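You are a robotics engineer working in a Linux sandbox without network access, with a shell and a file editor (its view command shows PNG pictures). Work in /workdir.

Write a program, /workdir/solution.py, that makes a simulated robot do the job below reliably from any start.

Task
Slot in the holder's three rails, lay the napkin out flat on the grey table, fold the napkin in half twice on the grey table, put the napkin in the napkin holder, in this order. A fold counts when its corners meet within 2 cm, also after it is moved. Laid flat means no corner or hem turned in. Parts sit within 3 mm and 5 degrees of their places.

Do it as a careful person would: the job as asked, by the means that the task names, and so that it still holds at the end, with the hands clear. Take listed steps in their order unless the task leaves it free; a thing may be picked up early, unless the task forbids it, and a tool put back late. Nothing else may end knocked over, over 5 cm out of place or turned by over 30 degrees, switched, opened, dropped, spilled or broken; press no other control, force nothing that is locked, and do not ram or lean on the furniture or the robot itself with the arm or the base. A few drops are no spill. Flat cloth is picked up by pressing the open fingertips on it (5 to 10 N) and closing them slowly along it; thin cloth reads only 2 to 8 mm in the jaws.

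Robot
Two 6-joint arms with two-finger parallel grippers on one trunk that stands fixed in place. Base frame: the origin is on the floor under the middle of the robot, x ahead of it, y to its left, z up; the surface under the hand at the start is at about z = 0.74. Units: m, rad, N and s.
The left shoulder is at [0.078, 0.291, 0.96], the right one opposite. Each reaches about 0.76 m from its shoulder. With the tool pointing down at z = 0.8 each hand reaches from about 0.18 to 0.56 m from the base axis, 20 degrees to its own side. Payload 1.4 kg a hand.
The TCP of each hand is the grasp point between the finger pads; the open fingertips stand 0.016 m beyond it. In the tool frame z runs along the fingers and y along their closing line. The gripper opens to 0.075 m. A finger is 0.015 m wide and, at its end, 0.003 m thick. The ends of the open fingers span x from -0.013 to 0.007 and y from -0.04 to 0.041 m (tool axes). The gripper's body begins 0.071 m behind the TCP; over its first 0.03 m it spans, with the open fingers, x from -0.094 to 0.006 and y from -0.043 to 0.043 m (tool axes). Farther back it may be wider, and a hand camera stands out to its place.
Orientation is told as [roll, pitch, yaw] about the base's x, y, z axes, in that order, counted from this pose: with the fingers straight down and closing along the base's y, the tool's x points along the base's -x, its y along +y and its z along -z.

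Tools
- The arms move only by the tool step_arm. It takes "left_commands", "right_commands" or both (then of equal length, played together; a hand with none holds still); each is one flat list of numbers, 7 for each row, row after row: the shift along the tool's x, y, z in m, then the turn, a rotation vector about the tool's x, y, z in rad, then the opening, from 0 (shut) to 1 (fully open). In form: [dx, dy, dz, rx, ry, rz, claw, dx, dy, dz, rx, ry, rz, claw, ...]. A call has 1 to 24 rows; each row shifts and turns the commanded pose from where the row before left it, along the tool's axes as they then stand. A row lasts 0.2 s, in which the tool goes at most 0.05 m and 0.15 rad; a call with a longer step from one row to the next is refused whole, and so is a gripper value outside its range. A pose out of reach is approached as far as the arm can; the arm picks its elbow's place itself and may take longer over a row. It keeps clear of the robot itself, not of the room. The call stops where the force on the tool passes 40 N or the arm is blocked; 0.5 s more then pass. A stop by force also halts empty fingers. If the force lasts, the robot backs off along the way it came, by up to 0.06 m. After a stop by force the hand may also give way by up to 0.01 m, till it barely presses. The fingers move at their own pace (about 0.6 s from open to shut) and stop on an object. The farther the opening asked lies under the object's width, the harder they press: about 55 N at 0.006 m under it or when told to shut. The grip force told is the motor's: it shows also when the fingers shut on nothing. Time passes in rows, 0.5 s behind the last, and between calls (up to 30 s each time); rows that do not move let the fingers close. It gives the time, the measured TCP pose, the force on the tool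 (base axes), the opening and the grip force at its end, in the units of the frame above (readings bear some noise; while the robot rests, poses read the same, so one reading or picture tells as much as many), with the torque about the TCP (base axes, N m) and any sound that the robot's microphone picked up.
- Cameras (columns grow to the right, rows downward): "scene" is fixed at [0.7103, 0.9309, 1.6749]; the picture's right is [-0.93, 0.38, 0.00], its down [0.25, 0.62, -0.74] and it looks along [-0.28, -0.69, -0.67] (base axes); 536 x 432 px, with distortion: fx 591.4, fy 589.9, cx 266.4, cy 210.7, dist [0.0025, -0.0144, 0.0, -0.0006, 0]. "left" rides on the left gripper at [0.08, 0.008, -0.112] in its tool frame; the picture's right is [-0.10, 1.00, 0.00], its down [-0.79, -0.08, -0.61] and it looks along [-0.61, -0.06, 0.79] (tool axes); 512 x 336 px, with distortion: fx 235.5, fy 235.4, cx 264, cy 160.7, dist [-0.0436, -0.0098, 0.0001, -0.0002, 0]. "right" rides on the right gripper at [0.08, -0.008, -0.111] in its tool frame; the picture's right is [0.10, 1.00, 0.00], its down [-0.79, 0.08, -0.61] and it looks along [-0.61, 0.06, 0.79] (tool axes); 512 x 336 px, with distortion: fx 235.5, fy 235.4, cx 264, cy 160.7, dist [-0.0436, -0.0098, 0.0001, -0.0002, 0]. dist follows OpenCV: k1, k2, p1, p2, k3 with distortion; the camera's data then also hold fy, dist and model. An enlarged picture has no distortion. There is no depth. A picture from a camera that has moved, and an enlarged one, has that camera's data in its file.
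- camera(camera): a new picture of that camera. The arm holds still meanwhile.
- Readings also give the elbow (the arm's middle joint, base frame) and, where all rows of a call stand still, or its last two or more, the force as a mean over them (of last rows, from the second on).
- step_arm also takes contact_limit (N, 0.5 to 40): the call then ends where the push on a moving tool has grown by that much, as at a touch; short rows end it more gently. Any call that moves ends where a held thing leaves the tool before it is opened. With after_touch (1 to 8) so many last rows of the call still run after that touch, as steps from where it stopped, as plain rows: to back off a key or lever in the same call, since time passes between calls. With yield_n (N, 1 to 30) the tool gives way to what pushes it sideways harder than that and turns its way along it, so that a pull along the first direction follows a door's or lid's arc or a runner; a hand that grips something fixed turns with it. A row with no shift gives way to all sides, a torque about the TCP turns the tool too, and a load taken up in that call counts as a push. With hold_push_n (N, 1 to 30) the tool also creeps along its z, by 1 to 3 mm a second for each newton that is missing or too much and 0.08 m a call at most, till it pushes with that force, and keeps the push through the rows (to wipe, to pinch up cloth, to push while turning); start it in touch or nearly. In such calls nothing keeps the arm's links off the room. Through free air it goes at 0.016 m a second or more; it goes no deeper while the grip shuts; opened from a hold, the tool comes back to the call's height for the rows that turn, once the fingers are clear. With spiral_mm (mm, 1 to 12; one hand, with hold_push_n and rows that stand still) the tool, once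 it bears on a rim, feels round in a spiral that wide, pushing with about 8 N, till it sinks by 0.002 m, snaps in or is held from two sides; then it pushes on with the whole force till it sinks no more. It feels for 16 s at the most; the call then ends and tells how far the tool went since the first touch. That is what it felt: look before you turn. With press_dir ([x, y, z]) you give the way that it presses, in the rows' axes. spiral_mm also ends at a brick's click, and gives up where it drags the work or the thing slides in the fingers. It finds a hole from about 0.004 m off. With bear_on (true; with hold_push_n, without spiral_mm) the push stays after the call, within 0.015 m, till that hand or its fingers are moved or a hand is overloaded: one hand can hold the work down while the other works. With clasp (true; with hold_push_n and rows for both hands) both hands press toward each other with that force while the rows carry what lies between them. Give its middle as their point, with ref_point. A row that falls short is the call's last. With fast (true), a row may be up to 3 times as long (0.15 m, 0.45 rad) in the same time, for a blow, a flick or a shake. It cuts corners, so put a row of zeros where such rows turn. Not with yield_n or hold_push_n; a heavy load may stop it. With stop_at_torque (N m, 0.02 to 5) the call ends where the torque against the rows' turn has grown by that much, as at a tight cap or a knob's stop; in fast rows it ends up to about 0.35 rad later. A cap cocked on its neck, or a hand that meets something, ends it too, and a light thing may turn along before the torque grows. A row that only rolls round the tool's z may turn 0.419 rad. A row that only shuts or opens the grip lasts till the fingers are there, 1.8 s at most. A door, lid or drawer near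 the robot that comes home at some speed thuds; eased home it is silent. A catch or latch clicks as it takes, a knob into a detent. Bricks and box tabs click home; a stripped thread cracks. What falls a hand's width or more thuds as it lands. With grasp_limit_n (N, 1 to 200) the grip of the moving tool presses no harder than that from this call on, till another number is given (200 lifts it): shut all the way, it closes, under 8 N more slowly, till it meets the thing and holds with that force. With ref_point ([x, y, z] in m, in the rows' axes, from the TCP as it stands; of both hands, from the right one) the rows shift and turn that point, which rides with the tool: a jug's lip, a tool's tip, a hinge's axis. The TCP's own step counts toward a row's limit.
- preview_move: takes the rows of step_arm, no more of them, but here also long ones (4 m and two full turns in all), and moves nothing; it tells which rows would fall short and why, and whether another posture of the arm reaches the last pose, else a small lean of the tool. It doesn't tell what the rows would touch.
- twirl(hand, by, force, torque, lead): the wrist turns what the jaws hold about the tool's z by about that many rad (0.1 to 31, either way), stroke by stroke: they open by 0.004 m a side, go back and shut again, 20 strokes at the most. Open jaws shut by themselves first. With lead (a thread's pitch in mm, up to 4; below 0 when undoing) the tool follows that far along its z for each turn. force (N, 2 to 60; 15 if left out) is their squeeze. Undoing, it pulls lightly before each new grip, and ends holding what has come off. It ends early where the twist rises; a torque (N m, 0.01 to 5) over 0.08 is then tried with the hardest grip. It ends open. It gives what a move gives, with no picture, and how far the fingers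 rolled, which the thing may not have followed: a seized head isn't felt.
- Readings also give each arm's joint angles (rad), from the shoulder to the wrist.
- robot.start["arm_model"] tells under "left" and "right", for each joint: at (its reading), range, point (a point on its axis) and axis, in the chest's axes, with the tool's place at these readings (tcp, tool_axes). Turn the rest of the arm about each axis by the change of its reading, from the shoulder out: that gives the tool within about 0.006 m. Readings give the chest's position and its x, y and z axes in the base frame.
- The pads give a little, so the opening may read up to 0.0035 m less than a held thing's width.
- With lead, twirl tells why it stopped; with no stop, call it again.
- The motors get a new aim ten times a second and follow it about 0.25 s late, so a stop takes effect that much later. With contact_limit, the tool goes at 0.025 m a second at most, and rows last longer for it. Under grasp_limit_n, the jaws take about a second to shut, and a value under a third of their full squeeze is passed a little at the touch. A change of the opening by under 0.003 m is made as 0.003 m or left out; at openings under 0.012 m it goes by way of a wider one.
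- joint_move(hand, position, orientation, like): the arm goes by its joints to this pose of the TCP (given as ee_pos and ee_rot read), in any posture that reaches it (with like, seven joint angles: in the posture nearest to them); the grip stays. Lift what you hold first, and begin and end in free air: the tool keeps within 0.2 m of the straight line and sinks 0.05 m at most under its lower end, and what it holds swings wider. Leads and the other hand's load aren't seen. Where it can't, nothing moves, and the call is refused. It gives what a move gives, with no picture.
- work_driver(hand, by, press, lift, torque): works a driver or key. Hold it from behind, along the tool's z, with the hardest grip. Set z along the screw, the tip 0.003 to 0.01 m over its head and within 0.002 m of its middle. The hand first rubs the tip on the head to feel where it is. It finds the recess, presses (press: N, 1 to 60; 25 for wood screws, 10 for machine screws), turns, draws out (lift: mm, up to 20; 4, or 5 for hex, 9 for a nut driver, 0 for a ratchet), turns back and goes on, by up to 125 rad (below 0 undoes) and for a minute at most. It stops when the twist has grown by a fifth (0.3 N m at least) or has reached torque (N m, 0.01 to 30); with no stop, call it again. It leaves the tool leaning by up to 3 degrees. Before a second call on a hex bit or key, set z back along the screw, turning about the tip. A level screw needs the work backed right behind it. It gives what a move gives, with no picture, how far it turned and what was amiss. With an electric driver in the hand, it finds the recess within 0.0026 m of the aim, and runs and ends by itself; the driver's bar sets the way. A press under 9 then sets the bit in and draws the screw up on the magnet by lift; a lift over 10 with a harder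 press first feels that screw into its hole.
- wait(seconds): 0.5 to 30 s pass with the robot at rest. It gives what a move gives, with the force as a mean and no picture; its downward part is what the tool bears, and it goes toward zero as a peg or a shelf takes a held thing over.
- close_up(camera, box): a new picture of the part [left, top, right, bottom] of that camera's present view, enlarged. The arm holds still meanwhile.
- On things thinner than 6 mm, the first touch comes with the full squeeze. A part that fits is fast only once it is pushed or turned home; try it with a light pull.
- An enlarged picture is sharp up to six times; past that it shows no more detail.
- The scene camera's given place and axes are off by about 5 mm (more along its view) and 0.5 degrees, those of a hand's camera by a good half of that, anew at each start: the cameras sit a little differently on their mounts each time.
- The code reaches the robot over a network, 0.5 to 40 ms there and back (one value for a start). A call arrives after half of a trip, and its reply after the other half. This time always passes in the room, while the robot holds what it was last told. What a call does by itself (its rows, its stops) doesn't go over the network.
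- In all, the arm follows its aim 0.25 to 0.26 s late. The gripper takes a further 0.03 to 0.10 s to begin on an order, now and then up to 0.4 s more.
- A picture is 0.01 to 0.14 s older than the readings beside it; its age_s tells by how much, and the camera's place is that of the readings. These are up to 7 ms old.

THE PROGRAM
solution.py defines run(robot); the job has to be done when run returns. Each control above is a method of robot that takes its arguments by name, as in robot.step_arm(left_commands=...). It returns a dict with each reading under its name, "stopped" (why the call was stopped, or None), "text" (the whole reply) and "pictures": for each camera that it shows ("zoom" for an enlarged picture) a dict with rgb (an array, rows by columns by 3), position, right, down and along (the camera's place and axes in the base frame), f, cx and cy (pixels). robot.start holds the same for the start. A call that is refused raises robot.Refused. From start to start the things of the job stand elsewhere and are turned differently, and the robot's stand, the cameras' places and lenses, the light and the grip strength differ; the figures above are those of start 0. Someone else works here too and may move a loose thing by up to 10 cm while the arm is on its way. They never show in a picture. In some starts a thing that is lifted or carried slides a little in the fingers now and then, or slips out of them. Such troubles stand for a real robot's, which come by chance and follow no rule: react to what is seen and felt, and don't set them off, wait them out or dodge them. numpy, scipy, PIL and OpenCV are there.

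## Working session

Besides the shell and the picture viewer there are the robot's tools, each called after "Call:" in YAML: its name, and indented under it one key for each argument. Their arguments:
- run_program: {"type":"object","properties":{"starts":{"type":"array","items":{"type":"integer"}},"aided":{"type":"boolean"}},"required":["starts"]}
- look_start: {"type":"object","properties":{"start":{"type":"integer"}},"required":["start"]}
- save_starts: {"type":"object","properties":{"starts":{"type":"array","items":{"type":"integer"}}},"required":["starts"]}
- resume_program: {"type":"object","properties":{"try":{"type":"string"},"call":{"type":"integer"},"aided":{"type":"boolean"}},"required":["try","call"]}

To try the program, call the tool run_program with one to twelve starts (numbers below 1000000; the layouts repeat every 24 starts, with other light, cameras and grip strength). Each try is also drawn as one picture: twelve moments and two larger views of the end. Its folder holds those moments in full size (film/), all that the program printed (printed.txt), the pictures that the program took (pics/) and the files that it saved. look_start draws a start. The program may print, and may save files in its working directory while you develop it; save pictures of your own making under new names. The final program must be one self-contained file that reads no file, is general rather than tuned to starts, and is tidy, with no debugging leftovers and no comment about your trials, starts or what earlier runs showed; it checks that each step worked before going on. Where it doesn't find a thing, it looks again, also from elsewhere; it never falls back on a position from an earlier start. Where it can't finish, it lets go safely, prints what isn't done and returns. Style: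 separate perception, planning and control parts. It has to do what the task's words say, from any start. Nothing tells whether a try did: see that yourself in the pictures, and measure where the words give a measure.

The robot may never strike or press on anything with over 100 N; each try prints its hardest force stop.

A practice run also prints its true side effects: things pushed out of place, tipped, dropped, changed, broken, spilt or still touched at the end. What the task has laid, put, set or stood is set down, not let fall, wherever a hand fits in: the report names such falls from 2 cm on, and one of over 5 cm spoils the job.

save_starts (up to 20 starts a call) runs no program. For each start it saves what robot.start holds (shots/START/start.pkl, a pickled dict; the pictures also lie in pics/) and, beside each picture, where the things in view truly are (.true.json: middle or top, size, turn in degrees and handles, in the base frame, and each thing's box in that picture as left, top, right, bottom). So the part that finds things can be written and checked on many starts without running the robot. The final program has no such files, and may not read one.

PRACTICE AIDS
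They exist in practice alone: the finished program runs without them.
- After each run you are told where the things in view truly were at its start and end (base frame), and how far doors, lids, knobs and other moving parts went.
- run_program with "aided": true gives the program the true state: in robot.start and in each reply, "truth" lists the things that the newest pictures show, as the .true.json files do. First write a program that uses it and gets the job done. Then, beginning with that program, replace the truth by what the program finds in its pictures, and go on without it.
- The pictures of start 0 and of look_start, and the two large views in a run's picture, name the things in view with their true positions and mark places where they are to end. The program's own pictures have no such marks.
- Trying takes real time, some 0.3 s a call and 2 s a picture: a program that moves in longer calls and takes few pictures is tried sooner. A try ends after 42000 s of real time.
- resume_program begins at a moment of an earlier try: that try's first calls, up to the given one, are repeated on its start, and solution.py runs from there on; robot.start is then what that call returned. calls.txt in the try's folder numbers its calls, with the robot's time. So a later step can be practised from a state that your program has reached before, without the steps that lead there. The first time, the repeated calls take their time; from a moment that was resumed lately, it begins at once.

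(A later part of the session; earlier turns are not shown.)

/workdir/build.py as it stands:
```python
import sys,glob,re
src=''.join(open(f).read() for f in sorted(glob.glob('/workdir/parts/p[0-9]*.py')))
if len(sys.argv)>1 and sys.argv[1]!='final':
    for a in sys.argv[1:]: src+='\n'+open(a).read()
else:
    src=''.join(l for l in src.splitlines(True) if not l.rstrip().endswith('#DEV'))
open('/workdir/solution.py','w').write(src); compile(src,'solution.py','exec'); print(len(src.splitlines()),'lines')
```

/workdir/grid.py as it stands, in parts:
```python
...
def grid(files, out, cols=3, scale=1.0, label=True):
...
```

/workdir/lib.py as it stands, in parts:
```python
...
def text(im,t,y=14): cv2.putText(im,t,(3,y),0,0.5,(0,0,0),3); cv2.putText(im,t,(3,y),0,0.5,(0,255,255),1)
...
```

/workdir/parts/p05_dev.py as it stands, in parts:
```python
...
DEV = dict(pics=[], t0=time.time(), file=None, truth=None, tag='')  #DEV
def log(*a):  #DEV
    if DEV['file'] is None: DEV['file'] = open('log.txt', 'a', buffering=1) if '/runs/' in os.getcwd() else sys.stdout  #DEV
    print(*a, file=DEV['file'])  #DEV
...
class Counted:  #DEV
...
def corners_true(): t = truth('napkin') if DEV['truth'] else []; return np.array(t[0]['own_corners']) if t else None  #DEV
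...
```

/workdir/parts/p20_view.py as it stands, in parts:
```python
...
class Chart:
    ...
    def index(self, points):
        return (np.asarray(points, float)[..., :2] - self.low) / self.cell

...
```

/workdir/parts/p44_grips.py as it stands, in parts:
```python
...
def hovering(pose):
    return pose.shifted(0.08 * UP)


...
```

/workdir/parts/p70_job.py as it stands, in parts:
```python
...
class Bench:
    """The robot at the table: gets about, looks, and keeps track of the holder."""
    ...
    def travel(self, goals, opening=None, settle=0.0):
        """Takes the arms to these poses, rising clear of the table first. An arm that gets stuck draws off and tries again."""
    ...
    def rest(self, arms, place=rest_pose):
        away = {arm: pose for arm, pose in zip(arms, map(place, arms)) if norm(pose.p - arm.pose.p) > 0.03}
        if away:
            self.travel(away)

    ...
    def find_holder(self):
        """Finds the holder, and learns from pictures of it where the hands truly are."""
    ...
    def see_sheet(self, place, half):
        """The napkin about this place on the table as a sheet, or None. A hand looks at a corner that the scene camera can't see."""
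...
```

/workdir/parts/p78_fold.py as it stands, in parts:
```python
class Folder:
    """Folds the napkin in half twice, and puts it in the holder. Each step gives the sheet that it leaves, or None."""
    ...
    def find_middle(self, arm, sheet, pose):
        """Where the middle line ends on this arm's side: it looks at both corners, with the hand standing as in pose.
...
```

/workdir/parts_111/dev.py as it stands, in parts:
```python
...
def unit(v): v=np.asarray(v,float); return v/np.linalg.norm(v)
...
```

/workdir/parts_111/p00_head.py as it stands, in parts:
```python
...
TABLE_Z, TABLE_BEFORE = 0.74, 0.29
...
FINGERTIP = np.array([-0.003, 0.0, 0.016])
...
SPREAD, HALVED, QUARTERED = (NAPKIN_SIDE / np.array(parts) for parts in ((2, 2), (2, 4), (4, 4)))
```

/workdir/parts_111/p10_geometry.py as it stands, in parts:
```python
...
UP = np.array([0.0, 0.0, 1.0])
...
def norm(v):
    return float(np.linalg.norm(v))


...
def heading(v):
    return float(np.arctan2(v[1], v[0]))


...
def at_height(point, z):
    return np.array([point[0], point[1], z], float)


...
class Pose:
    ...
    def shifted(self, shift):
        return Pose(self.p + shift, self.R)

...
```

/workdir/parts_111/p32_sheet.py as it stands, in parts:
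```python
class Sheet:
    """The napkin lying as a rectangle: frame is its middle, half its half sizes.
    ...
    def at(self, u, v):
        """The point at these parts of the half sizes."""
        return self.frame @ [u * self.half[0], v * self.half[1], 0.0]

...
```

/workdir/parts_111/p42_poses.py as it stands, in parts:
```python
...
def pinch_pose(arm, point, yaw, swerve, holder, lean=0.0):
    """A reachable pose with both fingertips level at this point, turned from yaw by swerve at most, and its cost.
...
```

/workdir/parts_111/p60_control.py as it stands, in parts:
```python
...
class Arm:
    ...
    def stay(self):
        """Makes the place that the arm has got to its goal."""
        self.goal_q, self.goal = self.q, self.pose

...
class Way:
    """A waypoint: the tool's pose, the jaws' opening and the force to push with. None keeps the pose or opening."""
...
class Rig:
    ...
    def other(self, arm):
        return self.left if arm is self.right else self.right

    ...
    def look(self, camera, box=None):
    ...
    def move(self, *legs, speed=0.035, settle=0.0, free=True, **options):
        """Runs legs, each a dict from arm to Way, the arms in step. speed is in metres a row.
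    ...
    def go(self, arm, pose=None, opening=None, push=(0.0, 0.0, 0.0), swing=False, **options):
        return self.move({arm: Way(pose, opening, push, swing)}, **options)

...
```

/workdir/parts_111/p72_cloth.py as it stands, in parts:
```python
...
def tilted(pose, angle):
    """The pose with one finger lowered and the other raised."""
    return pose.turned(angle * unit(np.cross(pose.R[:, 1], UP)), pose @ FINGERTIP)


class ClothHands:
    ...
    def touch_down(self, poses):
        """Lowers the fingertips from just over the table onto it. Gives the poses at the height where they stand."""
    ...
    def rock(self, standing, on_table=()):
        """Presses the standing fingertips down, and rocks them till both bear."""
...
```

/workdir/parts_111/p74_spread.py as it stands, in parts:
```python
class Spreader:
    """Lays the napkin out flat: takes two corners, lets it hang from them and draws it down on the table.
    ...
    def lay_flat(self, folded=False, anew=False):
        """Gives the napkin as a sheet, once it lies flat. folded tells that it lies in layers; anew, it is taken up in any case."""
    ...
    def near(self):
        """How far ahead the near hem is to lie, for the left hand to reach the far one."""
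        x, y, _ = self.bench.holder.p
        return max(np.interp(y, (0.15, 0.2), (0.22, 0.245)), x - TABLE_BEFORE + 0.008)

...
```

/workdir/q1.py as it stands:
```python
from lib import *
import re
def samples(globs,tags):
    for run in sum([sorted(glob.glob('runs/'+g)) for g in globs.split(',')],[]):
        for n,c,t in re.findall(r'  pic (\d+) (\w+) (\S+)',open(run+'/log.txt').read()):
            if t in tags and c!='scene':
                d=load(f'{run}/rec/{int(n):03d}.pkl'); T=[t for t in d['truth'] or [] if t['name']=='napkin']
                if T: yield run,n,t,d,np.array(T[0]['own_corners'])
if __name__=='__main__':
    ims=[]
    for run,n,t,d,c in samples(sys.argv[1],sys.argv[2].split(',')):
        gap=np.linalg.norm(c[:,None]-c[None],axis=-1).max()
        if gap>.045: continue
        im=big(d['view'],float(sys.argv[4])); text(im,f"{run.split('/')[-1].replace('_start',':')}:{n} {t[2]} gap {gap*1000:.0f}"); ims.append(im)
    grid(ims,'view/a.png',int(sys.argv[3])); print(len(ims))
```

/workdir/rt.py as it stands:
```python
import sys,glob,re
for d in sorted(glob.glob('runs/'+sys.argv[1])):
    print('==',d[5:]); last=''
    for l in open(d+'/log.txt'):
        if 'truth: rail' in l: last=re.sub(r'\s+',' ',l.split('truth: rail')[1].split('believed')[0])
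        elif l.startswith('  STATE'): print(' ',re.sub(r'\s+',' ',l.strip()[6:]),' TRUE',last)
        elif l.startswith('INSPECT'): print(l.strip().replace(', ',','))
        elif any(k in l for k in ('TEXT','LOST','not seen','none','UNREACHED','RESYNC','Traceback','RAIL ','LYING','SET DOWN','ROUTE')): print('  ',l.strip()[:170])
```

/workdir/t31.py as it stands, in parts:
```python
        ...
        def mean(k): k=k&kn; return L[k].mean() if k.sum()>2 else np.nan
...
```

```bash
cd /workdir && python rt.py '112*15[89]' | cut -c1-200 | head -90
```

```text
== 112_start158
   RESYNC right [ 0. -2.  2.  0.  4.  0.] 8.9
   RESYNC right [ 0.  0. -5.  2.  0. -3.] 13.8
   RESYNC left [ 2.  0.  6.  1.  0. -4.] 30.5
INSPECT [[nan,nan],[nan,nan],[nan,nan]] [[nan,nan],[nan,nan],[nan,nan]] seated 0 TRUE [[-243,32,12,0],[-204,-1,12,0],[-161,29,12,0]]
   TEXT stopped in row 5 (left hand): the held thing left the tool; the commanded pose is now the measured one
   LOST 0.0
INSPECT [[nan,nan],[nan,nan],[nan,nan]] [[nan,nan],[nan,nan],[nan,nan]] seated 0 TRUE [[-243,32,12,0],[-205,-1,12,0],[-166,27,6,90]]
   LYING [([0.314, 0.339], -99, 0.99), ([0.315, 0.337], -98, 0.96), ([0.196, 0.411], -87, 0.57), ([0.289, 0.348], -115, 0.56), ([0.699, 0.685], -87, 0.56), ([0.266, 0.452], 
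   RESYNC left [1. 0. 0. 0. 4. 4.] 117.4
   RESYNC right [ 1.  0.  0.  9.  3. -7.] 122.6
   SET DOWN [0.32  0.045 0.752] -1.5707963267948966
INSPECT [[nan,nan],[nan,nan],[nan,nan]] [[nan,nan],[nan,nan],[nan,nan]] seated 0 TRUE [[-243,32,12,0],[-206,-1,12,0],[-174,-252,12,180]]
   LYING [([0.275, 0.303], -87, 0.73), ([0.194, 0.413], -84, 0.57), ([0.696, 0.685], -87, 0.56)]
  far 0.024 [ 2.1 2.1 13.7] [-12.4 -0.2 -0.6] [11.7, 1.6, 0.6] 0.011  TRUE  [113. 0. 33.] yaw 90.0 tilt 12 [0.759, 0.787] 
INSPECT [[-1.0,-0.6],[nan,nan],[nan,nan]] [[-0.6,-1.0],[nan,nan],[nan,nan]] seated 1 TRUE [[-244,35,12,0],[115,0,20,0],[-177,-250,12,180]]
   LYING [([0.695, 0.687], -87, 0.56), ([0.197, 0.414], -87, 0.56)]
   RESYNC left [ 2. -2.  0.  1. -2.  2.] 228.0
   ROUTE gap 0.030 [3] [['left'], ['left']]
   TEXT stopped in row 5 (left hand): the held thing left the tool; the commanded pose is now the measured one
   LOST 0.0
   RESYNC left [-2. -2.  6.  3.  0.  7.] 256.7
INSPECT [[-1.1,-0.6],[nan,nan],[nan,nan]] [[-1.2,-1.6],[nan,nan],[nan,nan]] seated 1 TRUE [[-220,27,6,90],[115,0,20,0],[-177,-250,12,180]]
   LYING [([0.255, 0.332], -78, 0.97), ([0.258, 0.328], -80, 0.96), ([0.695, 0.686], -87, 0.57), ([0.559, 0.32], -84, 0.55)]
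   ROUTE gap 0.053 [3] [['left'], ['left']]
   RESYNC right [ 1. -1. -2.  5.  2. -7.] 294.7
== 112_start159
   RESYNC right [ 2.  0.  2. -7.  2. -2.] 7.5
   RESYNC left [-2.  2.  0.  0.  0. -7.] 29.4
   RESYNC left [ 2.  1. -2.  0.  0.  5.] 33.0
INSPECT [[nan,nan],[nan,nan],[nan,nan]] [[nan,nan],[nan,nan],[nan,nan]] seated 0 TRUE [[-246,58,12,0],[-203,-10,12,0],[-148,89,12,0]]
   hold not seen w 0.0112 holder far agree 60 [ 5.1 -4.5 -1.3 -6.1 -3.2  2.6]
   hold not seen w 0.0109 holder far agree 49 [ 5.  -5.5 -1.3 -3.  -1.3  6.4]
   SET DOWN [0.3673 0.     0.752 ] 3.141592653589793
INSPECT [[nan,nan],[nan,nan],[nan,nan]] [[nan,nan],[nan,nan],[nan,nan]] seated 0 TRUE [[-246,58,12,0],[-203,-10,12,0],[-162,-151,12,0]]
   TEXT stopped in row 5 (left hand): the held thing left the tool; the commanded pose is now the measured one
   LOST 0.0
INSPECT [[nan,nan],[nan,nan],[nan,nan]] [[nan,nan],[nan,nan],[nan,nan]] seated 0 TRUE [[-246,58,12,0],[-203,-10,12,0],[-177,-134,6,90]]
   LYING [([0.371, 0.027], -6, 0.75), ([0.391, 0.139], -87, 0.68), ([0.368, 0.013], -6, 0.64), ([0.254, -0.181], -90, 0.59), ([0.216, -0.185], -90, 0.58), ([0.341, 0.03], -7
INSPECT [[nan,nan],[nan,nan],[nan,nan]] [[nan,nan],[nan,nan],[nan,nan]] seated 0 TRUE [[-246,58,12,0],[-203,-10,12,0],[-177,-134,6,90]]
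   LYING [([0.37, 0.027], -6, 0.74), ([0.39, 0.139], -87, 0.71), ([0.367, 0.017], -2, 0.64), ([0.342, 0.032], -4, 0.59), ([0.253, -0.185], -90, 0.59), ([0.213, -0.185], -90,
   RESYNC left [-2.  0.  0. -2.  0.  7.] 185.3
INSPECT [[nan,nan],[nan,nan],[nan,nan]] [[nan,nan],[nan,nan],[nan,nan]] seated 0 TRUE [[-246,58,12,0],[-203,-10,12,0],[-177,-134,6,90]]
   LYING [([0.367, 0.024], -6, 0.73), ([0.389, 0.141], -88, 0.69), ([0.367, 0.018], -7, 0.64), ([0.251, -0.179], -92, 0.59), ([0.215, -0.184], -90, 0.59), ([0.342, 0.031], -
   RESYNC left [ 2.  0.  0. -2.  0. -9.] 203.0
INSPECT [[nan,nan],[nan,nan],[nan,nan]] [[nan,nan],[nan,nan],[nan,nan]] seated 0 TRUE [[-246,58,12,0],[-203,-10,12,0],[-177,-134,6,90]]
   LYING [([0.368, 0.025], -7, 0.76), ([0.389, 0.141], -88, 0.71), ([0.367, 0.016], -6, 0.64), ([0.34, 0.031], -4, 0.59), ([0.215, -0.184], -90, 0.58), ([0.25, 0.209], -111,
INSPECT [[nan,nan],[nan,nan],[nan,nan]] [[nan,nan],[nan,nan],[nan,nan]] seated 0 TRUE [[-246,58,12,0],[-203,-10,12,0],[-177,-134,6,90]]
   LYING [([0.367, 0.029], -3, 0.73), ([0.391, 0.141], -88, 0.67), ([0.366, 0.016], -6, 0.64), ([0.214, -0.184], -90, 0.59), ([0.34, 0.031], -6, 0.58), ([0.252, -0.184], -90
   RESYNC left [-1.  0.  6. -5.  0.  8.] 278.1
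INSPECT [[nan,nan],[nan,nan],[nan,nan]] [[nan,nan],[nan,nan],[nan,nan]] seated 0 TRUE [[-246,58,12,0],[-203,-10,12,0],[-177,-134,6,90]]
   LYING [([0.369, 0.026], -7, 0.74), ([0.389, 0.141], -88, 0.7), ([0.366, 0.015], -4, 0.64), ([0.339, 0.03], -6, 0.59), ([0.252, -0.184], -90, 0.59), ([0.252, 0.22], -110, 
INSPECT [[nan,nan],[nan,nan],[nan,nan]] [[nan,nan],[nan,nan],[nan,nan]] seated 0 TRUE [[-246,58,12,0],[-203,-10,12,0],[-177,-134,6,90]]
   LYING [([0.366, 0.025], -6, 0.74), ([0.388, 0.141], -88, 0.67), ([0.366, 0.015], -4, 0.63), ([0.212, -0.181], -90, 0.6), ([0.25, -0.179], -90, 0.59), ([0.341, 0.031], -4,
   RESYNC left [-2. -1.  2. -2.  0.  7.] 339.3
INSPECT [[nan,nan],[nan,nan],[nan,nan]] [[nan,nan],[nan,nan],[nan,nan]] seated 0 TRUE [[-246,58,12,0],[-203,-10,12,0],[-177,-134,6,90]]
   LYING [([0.367, 0.024], -7, 0.73), ([0.389, 0.14], -88, 0.7), ([0.364, 0.019], -7, 0.64), ([0.339, 0.03], -6, 0.59), ([0.26, 0.249], -80, 0.58), ([0.245, 0.194], -114, 0.
INSPECT [[nan,nan],[nan,nan],[nan,nan]] [[nan,nan],[nan,nan],[nan,nan]] seated 0 TRUE [[-246,58,12,0],[-203,-10,12,0],[-177,-134,6,90]]
   LYING [([0.366, 0.025], -6, 0.74), ([0.388, 0.141], -88, 0.72), ([0.364, 0.018], -7, 0.63), ([0.341, 0.031], -4, 0.59), ([0.214, -0.183], -90, 0.59), ([0.252, -0.183], -9
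   RESYNC left [-2.  0.  2. -7.  2.  7.] 399.4
INSPECT [[nan,nan],[nan,nan],[nan,nan]] [[nan,nan],[nan,nan],[nan,nan]] seated 0 TRUE [[-246,58,12,0],[-203,-10,12,0],[-177,-134,6,90]]
   LYING [([0.366, 0.027], -6, 0.74), ([0.388, 0.142], -88, 0.73), ([0.363, 0.019], -7, 0.64), ([0.213, -0.183], -90, 0.59), ([0.338, 0.032], -6, 0.59), ([0.251, -0.183], -9
INSPECT [[nan,nan],[nan,nan],[nan,nan]] [[nan,nan],[nan,nan],[nan,nan]] seated 0 TRUE [[-246,58,12,0],[-203,-10,12,0],[-177,-134,6,90]]
   LYING [([0.366, 0.026], -6, 0.75), ([0.388, 0.142], -88, 0.68), ([0.363, 0.018], -6, 0.63), ([0.251, -0.183], -90, 0.59), ([0.213, -0.183], -90, 0.59), ([0.248, 0.21], -1
   RESYNC left [-2.  0.  3. -2.  0.  9.] 461.4
INSPECT [[nan,nan],[nan,nan],[nan,nan]] [[nan,nan],[nan,nan],[nan,nan]] seated 0 TRUE [[-246,58,12,0],[-203,-10,12,0],[-177,-134,6,90]]
   LYING [([0.366, 0.025], -6, 0.74), ([0.388, 0.142], -88, 0.7), ([0.363, 0.019], -7, 0.63), ([0.248, -0.178], -92, 0.61), ([0.211, -0.183], -90, 0.6), ([0.34, 0.032], -3, 
```

```bash
cd /workdir && cat > f1.py <<'EOF'
import sys,glob,re,ast,numpy as np
for g in sys.argv[1:]:
  for d in sorted(glob.glob('runs/'+g)):
    on=False
    for l in open(d+'/log.txt'):
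        if l.startswith('NAPKIN check1'): last=l
        if l.startswith('FLAT'): on=True; print('==',d[5:],last[last.index('[['):last.index(']]')+2].replace(', 741','').replace(' ',''))
        if l.startswith('FOLD1'): on=False; print(l.strip())
        if on and l.startswith(('  over','  corner','FOLD ','  slips','  pressed','  widths','  drawn','    TEXT')): print(' ',re.sub(r'\s+',' ',l.replace('np.float64','').replace("'",'')).strip()[:150])
        if on and l.startswith('NAPKIN'): print('  ',l.split()[1],l[l.index('[['):l.index(']]')+2].replace(', 741','').replace(' ',''))
EOF
python f1.py '112*16[23]' '112*15[46]'
```

```text
== 112_start162 [[580,62,746],[602,-263],[270,-286],[251,46]]
  over left [-2.6 -1.8 0. ] -0.002 [333. 329.] [nan nan nan nan]
  corner left (-1, (1.0)) 135 [-1.8 0.8 0. ] 0.009
  corner left (1, (1.0)) 130 [-1.2 2. 0. ] 0.015
  over right [-8.8 -2.4 0. ] 0.002 [328. 326.] [ 3. nan nan nan]
  corner right (-1, (-1.0)) 132 [0.2 0.8 0. ] 0.016
  corner right (1, (-1.0)) 132 [1. 3.7 0. ] 0.014
  FOLD {left: [0.418, 0.035, 0.74, -1.51, 0.2], right: [0.433, -0.257, 0.74, -1.51, 0.3]}
  slips {left: (-0.6), right: (-1.5)}
  pressed left [-0.9 -0.5 -0.1] tilt -0.1
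  pressed right [-1.5 0.2 -0.3] tilt 0.0
  widths {left: 0.0018, right: 0.0018} 0.045
   z-pinched [[560,64,744],[575,-269],[290,-289],[265,47]]
   z-laid [[395,22,743],[674,-161],[673,-187],[408,17]]
  widths [0.0018, 0.0018]
FOLD1 True
== 112_start162 [[285,22],[614,-8],[585,-339],[255,-305]]
  over left [-2.9 -3.2 0. ] 0.006 [334. 333.] [nan nan nan nan]
  corner left (-1, (1.0)) 134 [-2.5 0.1 0. ] 0.027
  corner left (1, (1.0)) 128 [-1.3 -2.7 0. ] -0.026
  over right [-8.1 -2.9 0. ] 0.009 [329. 325.] [ 1. nan nan nan]
  corner right (-1, (-1.0)) 135 [-4.2 2. 0. ] -0.015
  corner right (1, (-1.0)) 135 [-3.1 -6.9 0. ] -0.038
  FOLD {left: [0.447, -0.012, 0.74, -1.65, 0.2], right: [0.42, -0.305, 0.74, -1.65, 0.3]}
  slips {left: (2.1), right: (-4.1)}
  slips {left: (-2.3), right: (-1.6)}
  pressed left [-1.1 0.6 -1.5] tilt -0.1
  pressed right [-0.9 -0.1 -0.1] tilt 0.4
  widths {left: 0.0018, right: 0.0018} 0.045
   z-pinched [[301,25],[596,-6],[561,-339],[271,-309]]
   z-laid [[392,21],[399,19,742],[674,-167,742],[676,-160]]
  widths [0.0018, 0.0018]
FOLD1 True
== 112_start163 [[560,25,743],[232,-3,742],[256,-331],[581,-301]]
  over left [-5.1 -7.7 0. ] 0.022 [337. 334.] [nan nan nan 4.]
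  corner left (-1, (1.0)) 132 [ 0.4 -0.6 0. ] -0.011
  corner left (1, (1.0)) 127 [-3. -1.5 0. ] 0.023
  over right [-15.5 -9.7 0. ] -0.012 [329. 322.] [ 1. nan nan nan]
  corner right (-1, (-1.0)) 112 [1.9 0.8 0. ] 0.045
  corner right (1, (-1.0)) 128 [-0.8 5. 0. ] -0.041
  FOLD {left: [0.397, -0.007, 0.74, -1.46, 0.2], right: [0.421, -0.296, 0.74, -1.46, 0.3]}
  slips {left: (-0.6), right: (-4.0)}
  slips {left: (-1.7), right: (0.3)}
  pressed left [-0.1 0.6 -0.1] tilt -0.3
  pressed right [-1.5 -0.6 -0.3] tilt 0.2
  widths {left: 0.0018, right: 0.0} 0.045
  drawn right [12. 5.]
   hems [[534,46,743],[246,3,742],[269,-333],[595,-281]]
  slips {right: (-3.9)}
  slips {right: (1.5)}
  pressed right [-1.2 0.6 -0.4] tilt 0.1
  widths {right: 0.0} 0.045
  drawn right [23. -9.]
   hems [[534,48,743],[243,-3,742],[285,-338],[603,-274]]
  slips {right: (-2.4)}
  pressed right [-0.8 0.6 -0.5] tilt 1.0
  widths {right: 0.0022} 0.045
   z-pinched [[534,45,743],[244,-12,742],[307,-343],[594,-282]]
   z-laid [[382,22,743],[399,16],[669,-186],[671,-140]]
  widths [0.0018, 0.0022]
FOLD1 True
== 112_start163 [[233,21],[249,-304,753],[579,-301],[568,32]]
  over left [-10.5 -0. 0. ] -0.002 [339. 330.] [nan nan nan nan]
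  corner left (-1, (1.0)) 108 [-0.1 -5.7 0. ] 0.012
  corner left (1, (1.0)) 131 [-0.3 -1.8 0. ] 0.012
  over right [-14.8 -7.6 0. ] 0.007 [331. 325.] [ 6. nan nan nan]
  corner right (-1, (-1.0)) 100 [-0.2 2.4 0. ] -0.021
  corner right (1, (-1.0)) 136 [4.6 0.4 0. ] 0.018
  FOLD {left: [0.401, 0.009, 0.74, -1.52, 0.2], right: [0.415, -0.285, 0.74, -1.52, 0.3]}
  slips {left: (-1.9), right: (-3.1)}
  slips {left: (0.2), right: (-0.6)}
  pressed left [-0.1 -0.3 -0.1] tilt -0.2
  pressed right [-1.4 -0.4 -0.2] tilt -0.0
  widths {left: 0.0018, right: 0.0} 0.045
  drawn right [18. 10.]
   hems [[251,25],[265,-303,753],[591,-284],[543,46]]
  slips {right: (-2.3)}
  pressed right [-2. 0.7 -0.6] tilt -0.3
  widths {right: 0.0018} 0.045
   z-pinched [[252,15],[286,-312,752],[577,-297],[546,39]]
   z-laid [[399,21],[671,-174],[675,-178,745],[404,17,742]]
  widths [0.0018, 0.0018]
FOLD1 True
== 112_start154 [[226,0,747],[557,1],[562,-326],[234,-325]]
  over left [-7.9 -2.4 0. ] -0.01 [338. 336.] [nan nan nan 4.]
  corner left (-1, (1.0)) 131 [-2.5 -1.5 0. ] 0.015
  corner left (1, (1.0)) 140 [15.7 -3.8 0. ] 0.009
  over right [-10.7 -1.2 0. ] 0.006 [330. 322.] [ 9. nan nan nan]
  corner right (-1, (-1.0)) 125 [-2.7 4.2 0. ] -0.039
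  corner right (1, (-1.0)) 137 [ 1.1 -5.5 0. ] -0.025
  FOLD {left: [0.389, -0.016, 0.74, -1.53, 0.2], right: [0.391, -0.306, 0.74, -1.53, 0.3]}
  slips {left: (-0.4), right: (-3.3)}
  slips {left: (-0.1), right: (0.1)}
  pressed left [-0.6 -0.1 0.2] tilt -0.1
  pressed right [ 0.4 -0.5 0.4] tilt 0.3
  widths {left: 0.0022, right: 0.0} 0.045
  drawn right [16. 6.]
   hems [[262,18,743],[517,23,742],[573,-308],[246,-312]]
  slips {right: (-4.8)}
  slips {right: (2.6)}
  pressed right [-1.2 0.4 -0.8] tilt 0.0
  widths {right: 0.0017} 0.045
   z-pinched [[255,10,744],[520,20,742],[561,-314],[257,-320]]
   z-laid [[387,-39],[375,-58,744],[666,-221,745],[664,-222,744]]
  widths [0.0022, 0.0017]
FOLD1 True
== 112_start156 [[585,-297],[593,32],[265,45,748],[251,-287,745]]
  over left [-2.4 -9.6 0. ] -0.017 [336. 336.] [nan nan nan 4.]
  corner left (-1, (1.0)) 127 [ 1.3 -2.9 0. ] -0.001
  corner left (1, (1.0)) 118 [ -8.4 -10.6 0. ] -0.027
  over right [-10.6 -8.8 0. ] -0.017 [332. 330.] [ 1. nan nan nan]
  corner right (-1, (-1.0)) 112 [-1.5 2.9 0. ] -0.003
  corner right (1, (-1.0)) 132 [1.7 5.1 0. ] 0.021
  FOLD {left: [0.44, 0.008, 0.74, -1.58, 0.2], right: [0.426, -0.277, 0.74, -1.58, 0.3]}
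  slips {left: (-0.7), right: (-0.8)}
  pressed left [-1. 0.4 -0.8] tilt -0.2
  pressed right [-1.1 0.2 -0.7] tilt -0.1
  widths {left: 0.002, right: 0.0} 0.045
  drawn right [22. 8.]
   hems [[598,-279],[568,48],[280,46,745],[270,-291,745]]
  slips {right: (-0.3)}
  pressed right [-0.4 0.6 -0.5] tilt -0.1
  widths {right: 0.002} 0.045
   z-pinched [[552,-301],[571,28],[276,35,745],[288,-299,745]]
   z-laid [[654,-195],[396,18,742],[381,26],[659,-166]]
  widths [0.002, 0.002]
FOLD1 True
```

```bash
cd /workdir; grep -n "RIDGE_OPENING" parts_0*/p78*.py parts_10*/p78*.py | grep "=" | grep -v self | head
```

```text
parts_076/p78_fold.py:7:    RIDGE_OPENING = 0.045
parts_078/p78_fold.py:7:    RIDGE_OPENING = 0.045
parts_082/p78_fold.py:7:    RIDGE_OPENING = 0.045
parts_090/p78_fold.py:6:    RIDGE_OPENING, INSET = 0.045, 0.018
parts_094/p78_fold.py:6:    RIDGE_OPENING, INSET = 0.045, 0.018
parts_101/p78_fold.py:6:    RIDGE_OPENING, INSET = 0.045, 0.018
parts_102/p78_fold.py:6:    RIDGE_OPENING, INSET = 0.045, 0.018
parts_104/p78_fold.py:6:    RIDGE_OPENING, INSET = 0.045, 0.018
```

```bash
cd /workdir && cat > f2.py <<'EOF'
import sys,glob,re,ast,numpy as np
for g in sys.argv[1:]:
  for d in sorted(glob.glob('runs/'+g)):
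    on=False; c0=None
    for l in open(d+'/log.txt'):
        if l.startswith('NAPKIN'): c=np.array(ast.literal_eval(l[l.index('[['):l.index(']]')+2]))[:,:2].astype(float); tag=l.split()[1]
        if l.startswith('FOLD {'):
            if 'None' in l: continue
            on=True; c0=c; far=np.argsort(c[:,1])[:2]; near=np.argsort(c[:,1])[2:]; R=far[np.argsort(c[far,0])]; L=near[np.argsort(c[near,0])]
            P=ast.literal_eval(l[5:]); out=[d[5:].replace('_start',':'),'aim L%+d R%+d'%(P['left'][0]*1000-c[L,0].mean(),P['right'][0]*1000-c[R,0].mean())]; 
        if not on: continue
        if l.startswith('  widths {'): out.append('w'+','.join(k[0]+str(round(v*1e4)) for k,v in ast.literal_eval(l[9:l.index('}')+1]).items()))
        if l.startswith('NAPKIN') and tag in('hems','z-pinched'): out.append('L%+d%+d R%+d%+d'%(*(c-c0)[L,0],*(c-c0)[R,0]))
        if l.startswith('NAPKIN') and tag=='z-laid':
            y=-.55; p=c@np.array([[np.cos(y),-np.sin(y)],[np.sin(y),np.cos(y)]]); out.append('=> L%+d R%+d shear %+d'%((p[L[1]]-p[L[0]])[1],(p[R[1]]-p[R[0]])[1],(p[L[1]]-p[L[0]])[0]))
        if l.startswith('FOLD1'): on=False; print(' | '.join(out))
EOF
python f2.py '10[2-4]*' '111*' '112*' 2>&1 | tail -50
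```

```text
104:120 | aim L+0 R+2 | wl23,r18 | L+19-15 R+18-23 | => L+2 R+0 shear +0
104:126 | aim L+0 R-3 | wl18,r18 | L+17-20 R+20-17 | => L+7 R+0 shear +8
104:126 | aim L-3 R-6 | wl21,r21 | L+14-20 R+18-24 | => L+9 R-2 shear +0
104:126 | aim L+0 R-5 | wl21,r18 | L+13-21 R+24-19 | => L+11 R-1 shear +2
104:126 | aim L+3 R-2 | wl21,r21 | L+24-14 R+19-18 | => L+4 R-4 shear +24
104:127 | aim L+0 R-16 | wl18,r18 | L+18-16 R+19-14 | => L-1 R+6 shear -1
104:133 | aim L+7 R-10 | wl22,r18 | L+18-20 R+23-16 | => L+0 R+4 shear -7
104:133 | aim L+12 R-8 | wl21,r18 | L+17-17 R+20-17 | => L+0 R+11 shear +14
104:135 | aim L+1 R+9 | wl18,r0 | L+21-15 R+14+11 | wr0 | L+17-16 R+31+16 | wr20 | L+16-16 R+42+5 | => L+1 R+0 shear -1
104:135 | aim L+0 R+7 | wl18,r0 | L+17-15 R+16+10 | wr20 | L+18-16 R+48-17 | => L-3 R+103 shear -40
104:135 | aim L-2 R+9 | wl20,r18 | L+20-15 R+53-9 | => L+4 R+42 shear -20
104:136 | aim L-1 R-6 | wl17,r17 | L+18-13 R+21-21 | => L+15 R-1 shear -20
104:137 | aim L+5 R-3 | wl19,r19 | L+16-19 R+18-22 | => L-1 R+4 shear -1
104:137 | aim L+5 R-4 | wl24,r16 | L+17-20 R+17-27 | => L+0 R+6 shear -4
104:140 | aim L+1 R-9 | wl18,r20 | L+17-19 R+18-20 | => L+1 R+1 shear -4
111:146 | aim L-2 R-7 | wl17,r17 | L+17-19 R+23-16 | => L+0 R+4 shear -4
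111:147 | aim L-4 R-17 | wl18,r19 | L+22-14 R+25-54 | => L-1 R+5 shear -3
111:148 | aim L-1 R-5 | wl19,r19 | L+21-16 R+17-17 | => L-1 R+0 shear -2
111:149 | aim L+6 R+0 | wl19,r57 | L+16-18 R+16-30
111:150 | aim L+0 R-3 | wl22,r18 | L+20-15 R+17-22 | => L+0 R+3 shear -4
111:151 | aim L+2 R-16 | wl18,r21 | L+18-16 R+29-54 | => L-2 R-14 shear +2
111:151 | aim L-1 R-13 | wl22,r18 | L+15-17 R+22-16 | => L+1 R-2 shear +8
111:152 | aim L+9 R+3 | wl18,r0 | L+16-20 R+14+7 | wr18 | L+15-20 R+34-3 | => L+1 R+0 shear +7
111:153 | aim L+5 R+3 | wl19,r19 | L+16-17 R+20-30 | => L-1 R-7 shear +6
111:155 | aim L+10 R-2 | wl18,r66 | L+17-14 R+16-50
111:155 | aim L+9 R-3 | wl24,r18 | L+24-13 R+18-21 | => L+3 R-4 shear +5
112:154 | aim L-2 R-7 | wl22,r0 | L+36-40 R+12+11 | wr17 | L+29-37 R+23-1 | => L-22 R+1 shear +0
112:156 | aim L+11 R+8 | wl20,r0 | L+15-25 R+19+13 | wr20 | L+11-22 R+37-33 | => L+1 R-27 shear +16
112:157 | aim L+2 R-10 | wl18,r18 | L+15-20 R+15-22 | => L+3 R+1 shear +1
112:160 | aim L+0 R-9 | wl19,r0 | L+16-20 R+14-10 | wr19 | L+16-19 R+32-30 | => L+2 R+11 shear +0
112:161 | aim L+8 R-4 | wl20,r19 | L+18-22 R+17-18 | => L+1 R-3 shear +8
112:162 | aim L+2 R-3 | wl18,r18 | L+14-20 R+20-27 | => L-2 R+22 shear -13
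112:162 | aim L-2 R+0 | wl18,r18 | L+16-18 R+16-24 | => L+1 R-7 shear +7
112:163 | aim L+1 R+2 | wl18,r0 | L+14-26 R+13+14 | wr0 | L+11-26 R+29+22 | wr22 | L+12-26 R+51+13 | => L-3 R+40 shear -17
112:163 | aim L+0 R+1 | wl18,r0 | L+18-25 R+16+12 | wr18 | L+19-22 R+37-2 | => L+0 R-1 shear +6
112:164 | aim L+2 R-7 | wl20,r20 | L+15-19 R+20-22 | => L+1 R-10 shear +11
112:165 | aim L+9 R-10 | wl24,r18 | L+17-16 R+17-22 | => L+0 R+3 shear +0
```

```bash
cd /workdir && cat > q2.py <<'EOF'
from q1 import *
ims=[]
for run,n,t,d,c in samples(sys.argv[1],sys.argv[2].split(',')):
    gap=np.linalg.norm(c[:,None]-c[None],axis=-1).max()
    if gap>.05: continue
    v=d['view']; g=np.log(cv2.GaussianBlur(v.rgb.astype(np.float32).sum(2),(0,0),1.0)+10); m=v.purple>.14
    w=cv2.GaussianBlur(m.astype(np.float32),(0,0),12)+1e-6; h=g-cv2.GaussianBlur(g*m,(0,0),12)/w
    im=cv2.cvtColor((np.clip(128+h*900,0,255)*m).astype(np.uint8),cv2.COLOR_GRAY2BGR)[60:,70:450]
    text(im,f"{run.split('/')[-1].replace('_start',':')}:{n} {t[2:]} gap {gap*1000:.0f}"); ims.append(im)
grid(ims[eval('slice(%s)'%sys.argv[4])],'view/a.png',int(sys.argv[3])); print(len(ims))
EOF
python q2.py '112*' s-holder-top,s-holder-low 4 None
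```

```text
16
```

View /workdir/view/a.png

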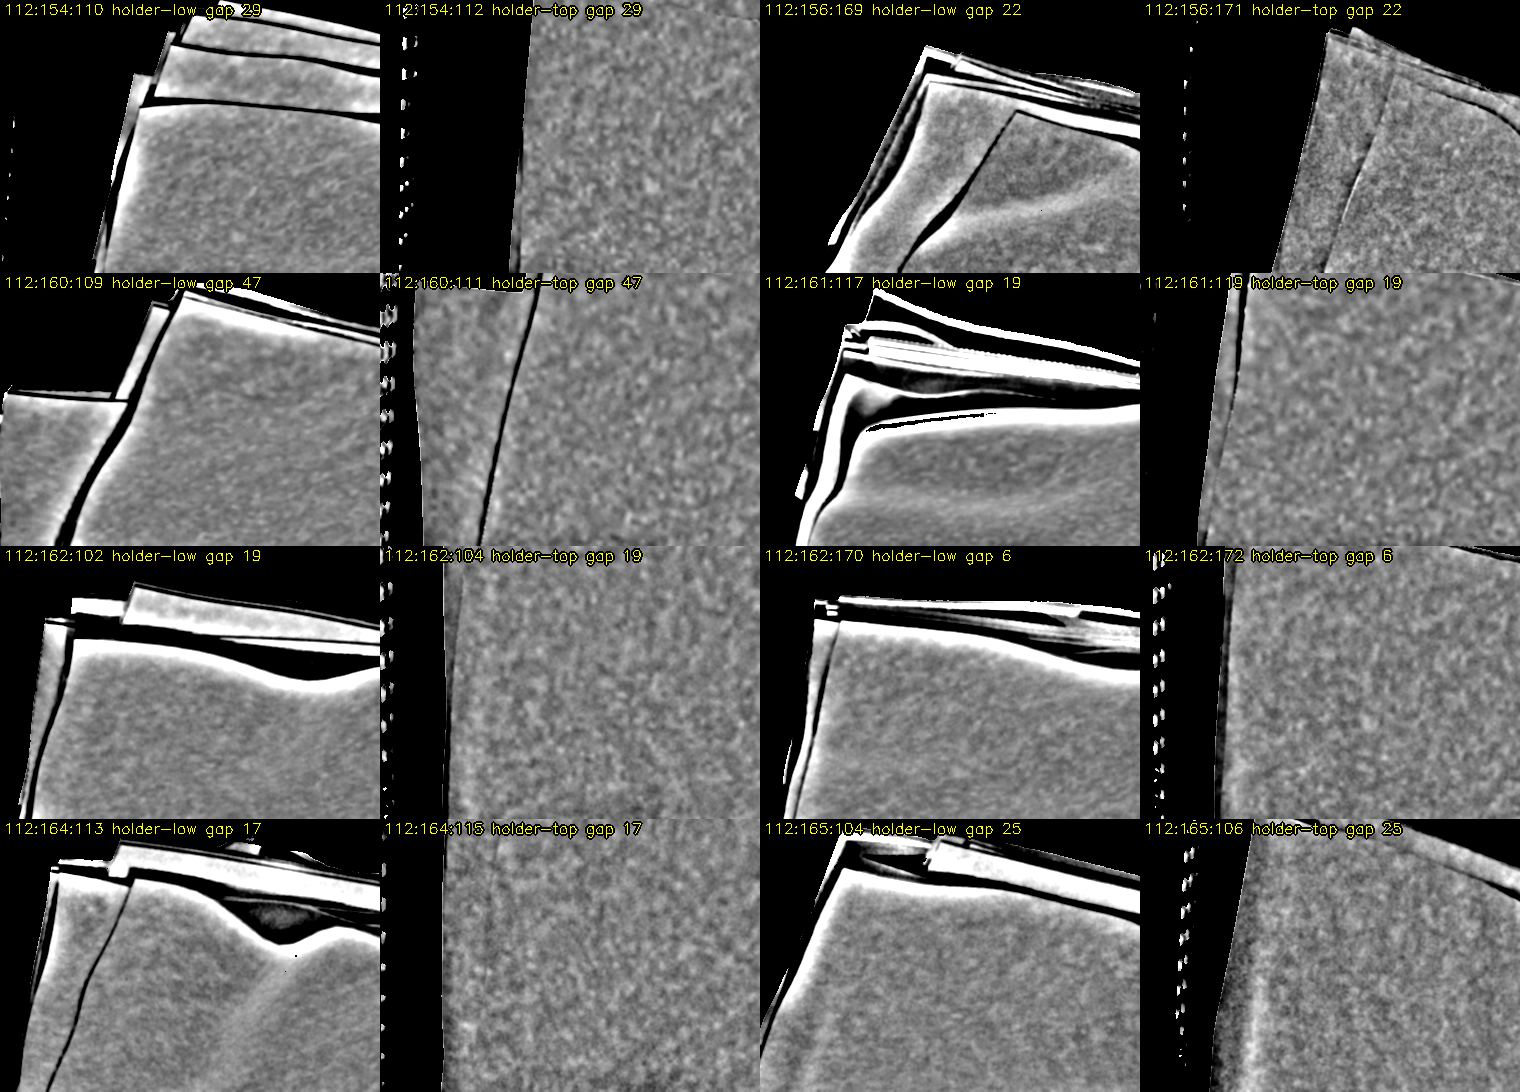

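```bash
cd /workdir
cat > exp.py <<'EOF'
@guarded
def run(robot):
    robot=Counted(robot); DEV['limit']=1500; DEV['truth']=robot.start.get('truth')
    b=Bench(robot); b.find_holder(); sheet=Spreader(b).lay_flat(); F=Folder(b); H=F.hands; rig=b.rig
    def ends(arm):
        DEV['tag']='t'; rig.look('scene'); c=corners_true(); e=c[np.argsort(arm.side*c[:,1])[2:]]; return e[np.argsort(e[:,0])]
    for arm in (rig.right,rig.left):
        sheet=b.see_sheet(sheet.frame,SPREAD); sheet=Sheet(sheet.frame,SPREAD)
        inset=-F.INSET*arm.side*sheet.frame.R[:,1]
        outside=pinch_pose(arm,sheet.at(0,arm.side)+inset,heading(inset),0.0,b.holder)[0]
        b.rest([rig.other(arm)]); middle=F.find_middle(arm,sheet,outside); e=ends(arm); off=at_height(middle-e.mean(0),0)
        log('EXP off',arm.name,(off*1000).round(),e.mean(0))
        T=[(t,0,.3,8,.045) for t in (0,-.02,.02,-.04,.04,-.06)]
        if arm is rig.right: T+=[(t,0,.3,14,.045) for t in (0,-.03,.03)]+[(t,0,0.,8,.045) for t in (0,-.03,.03)]+[(-.015,d,.3,8,.045) for d in (-.005,.005)]
        for tilt,dx,lean,press,op in T:
            along=unit(at_height(e[1]-e[0],0)); across=np.cross(UP,along)
            pose=pinch_pose(arm,at_height(e.mean(0),TABLE_Z)+off+dx*along-F.INSET*arm.side*across,heading(along)-np.pi/2,0.,b.holder,lean-.1*(arm.side>0))[0]
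            if pose is None: log('EXP none'); continue
            pose=tilted(pose,tilt); H.PRESS=press
            if norm(arm.tip-pose.p)>.08: b.travel({arm:hovering(pose)},op)
            rig.go(arm,pose.shifted(.015*UP),op,speed=.025,settle=.002)
            st=H.touch_down({arm:pose}); H.rock(st); t0=np.degrees(arm.pose.R[2,1]); p0=arm.tip
            rig.move({arm:Way(arm.goal,op-.018,-.9*press*UP)},{arm:Way(push=-.85*press*UP)},speed=.009,free=False)
            e1=ends(arm); log('EXP',arm.name[0],f'tilt {tilt:+.2f} dx {dx*1000:.0f} lean {lean} F {press} read {t0:+.1f}>{np.degrees(arm.pose.R[2,1]):+.1f} slip {(p0-pose@FINGERTIP)@along*1000:+.0f} move {(arm.tip-p0)@along*1000:+.0f} z {(p0[2]-TABLE_Z)*1000:.0f} ->',((e1-e)@along*1000).round())
            rig.move({arm:Way(opening=op,push=-.9*press*UP)},{arm:Way(push=-.85*press*UP)},speed=.009,free=False)
            arm.stay(); rig.go(arm,arm.goal.shifted(.02*UP)); e=ends(arm)
    b.rest(b.arms)
EOF
python build.py expc.py exp.py
```

```text
2996 lines
```

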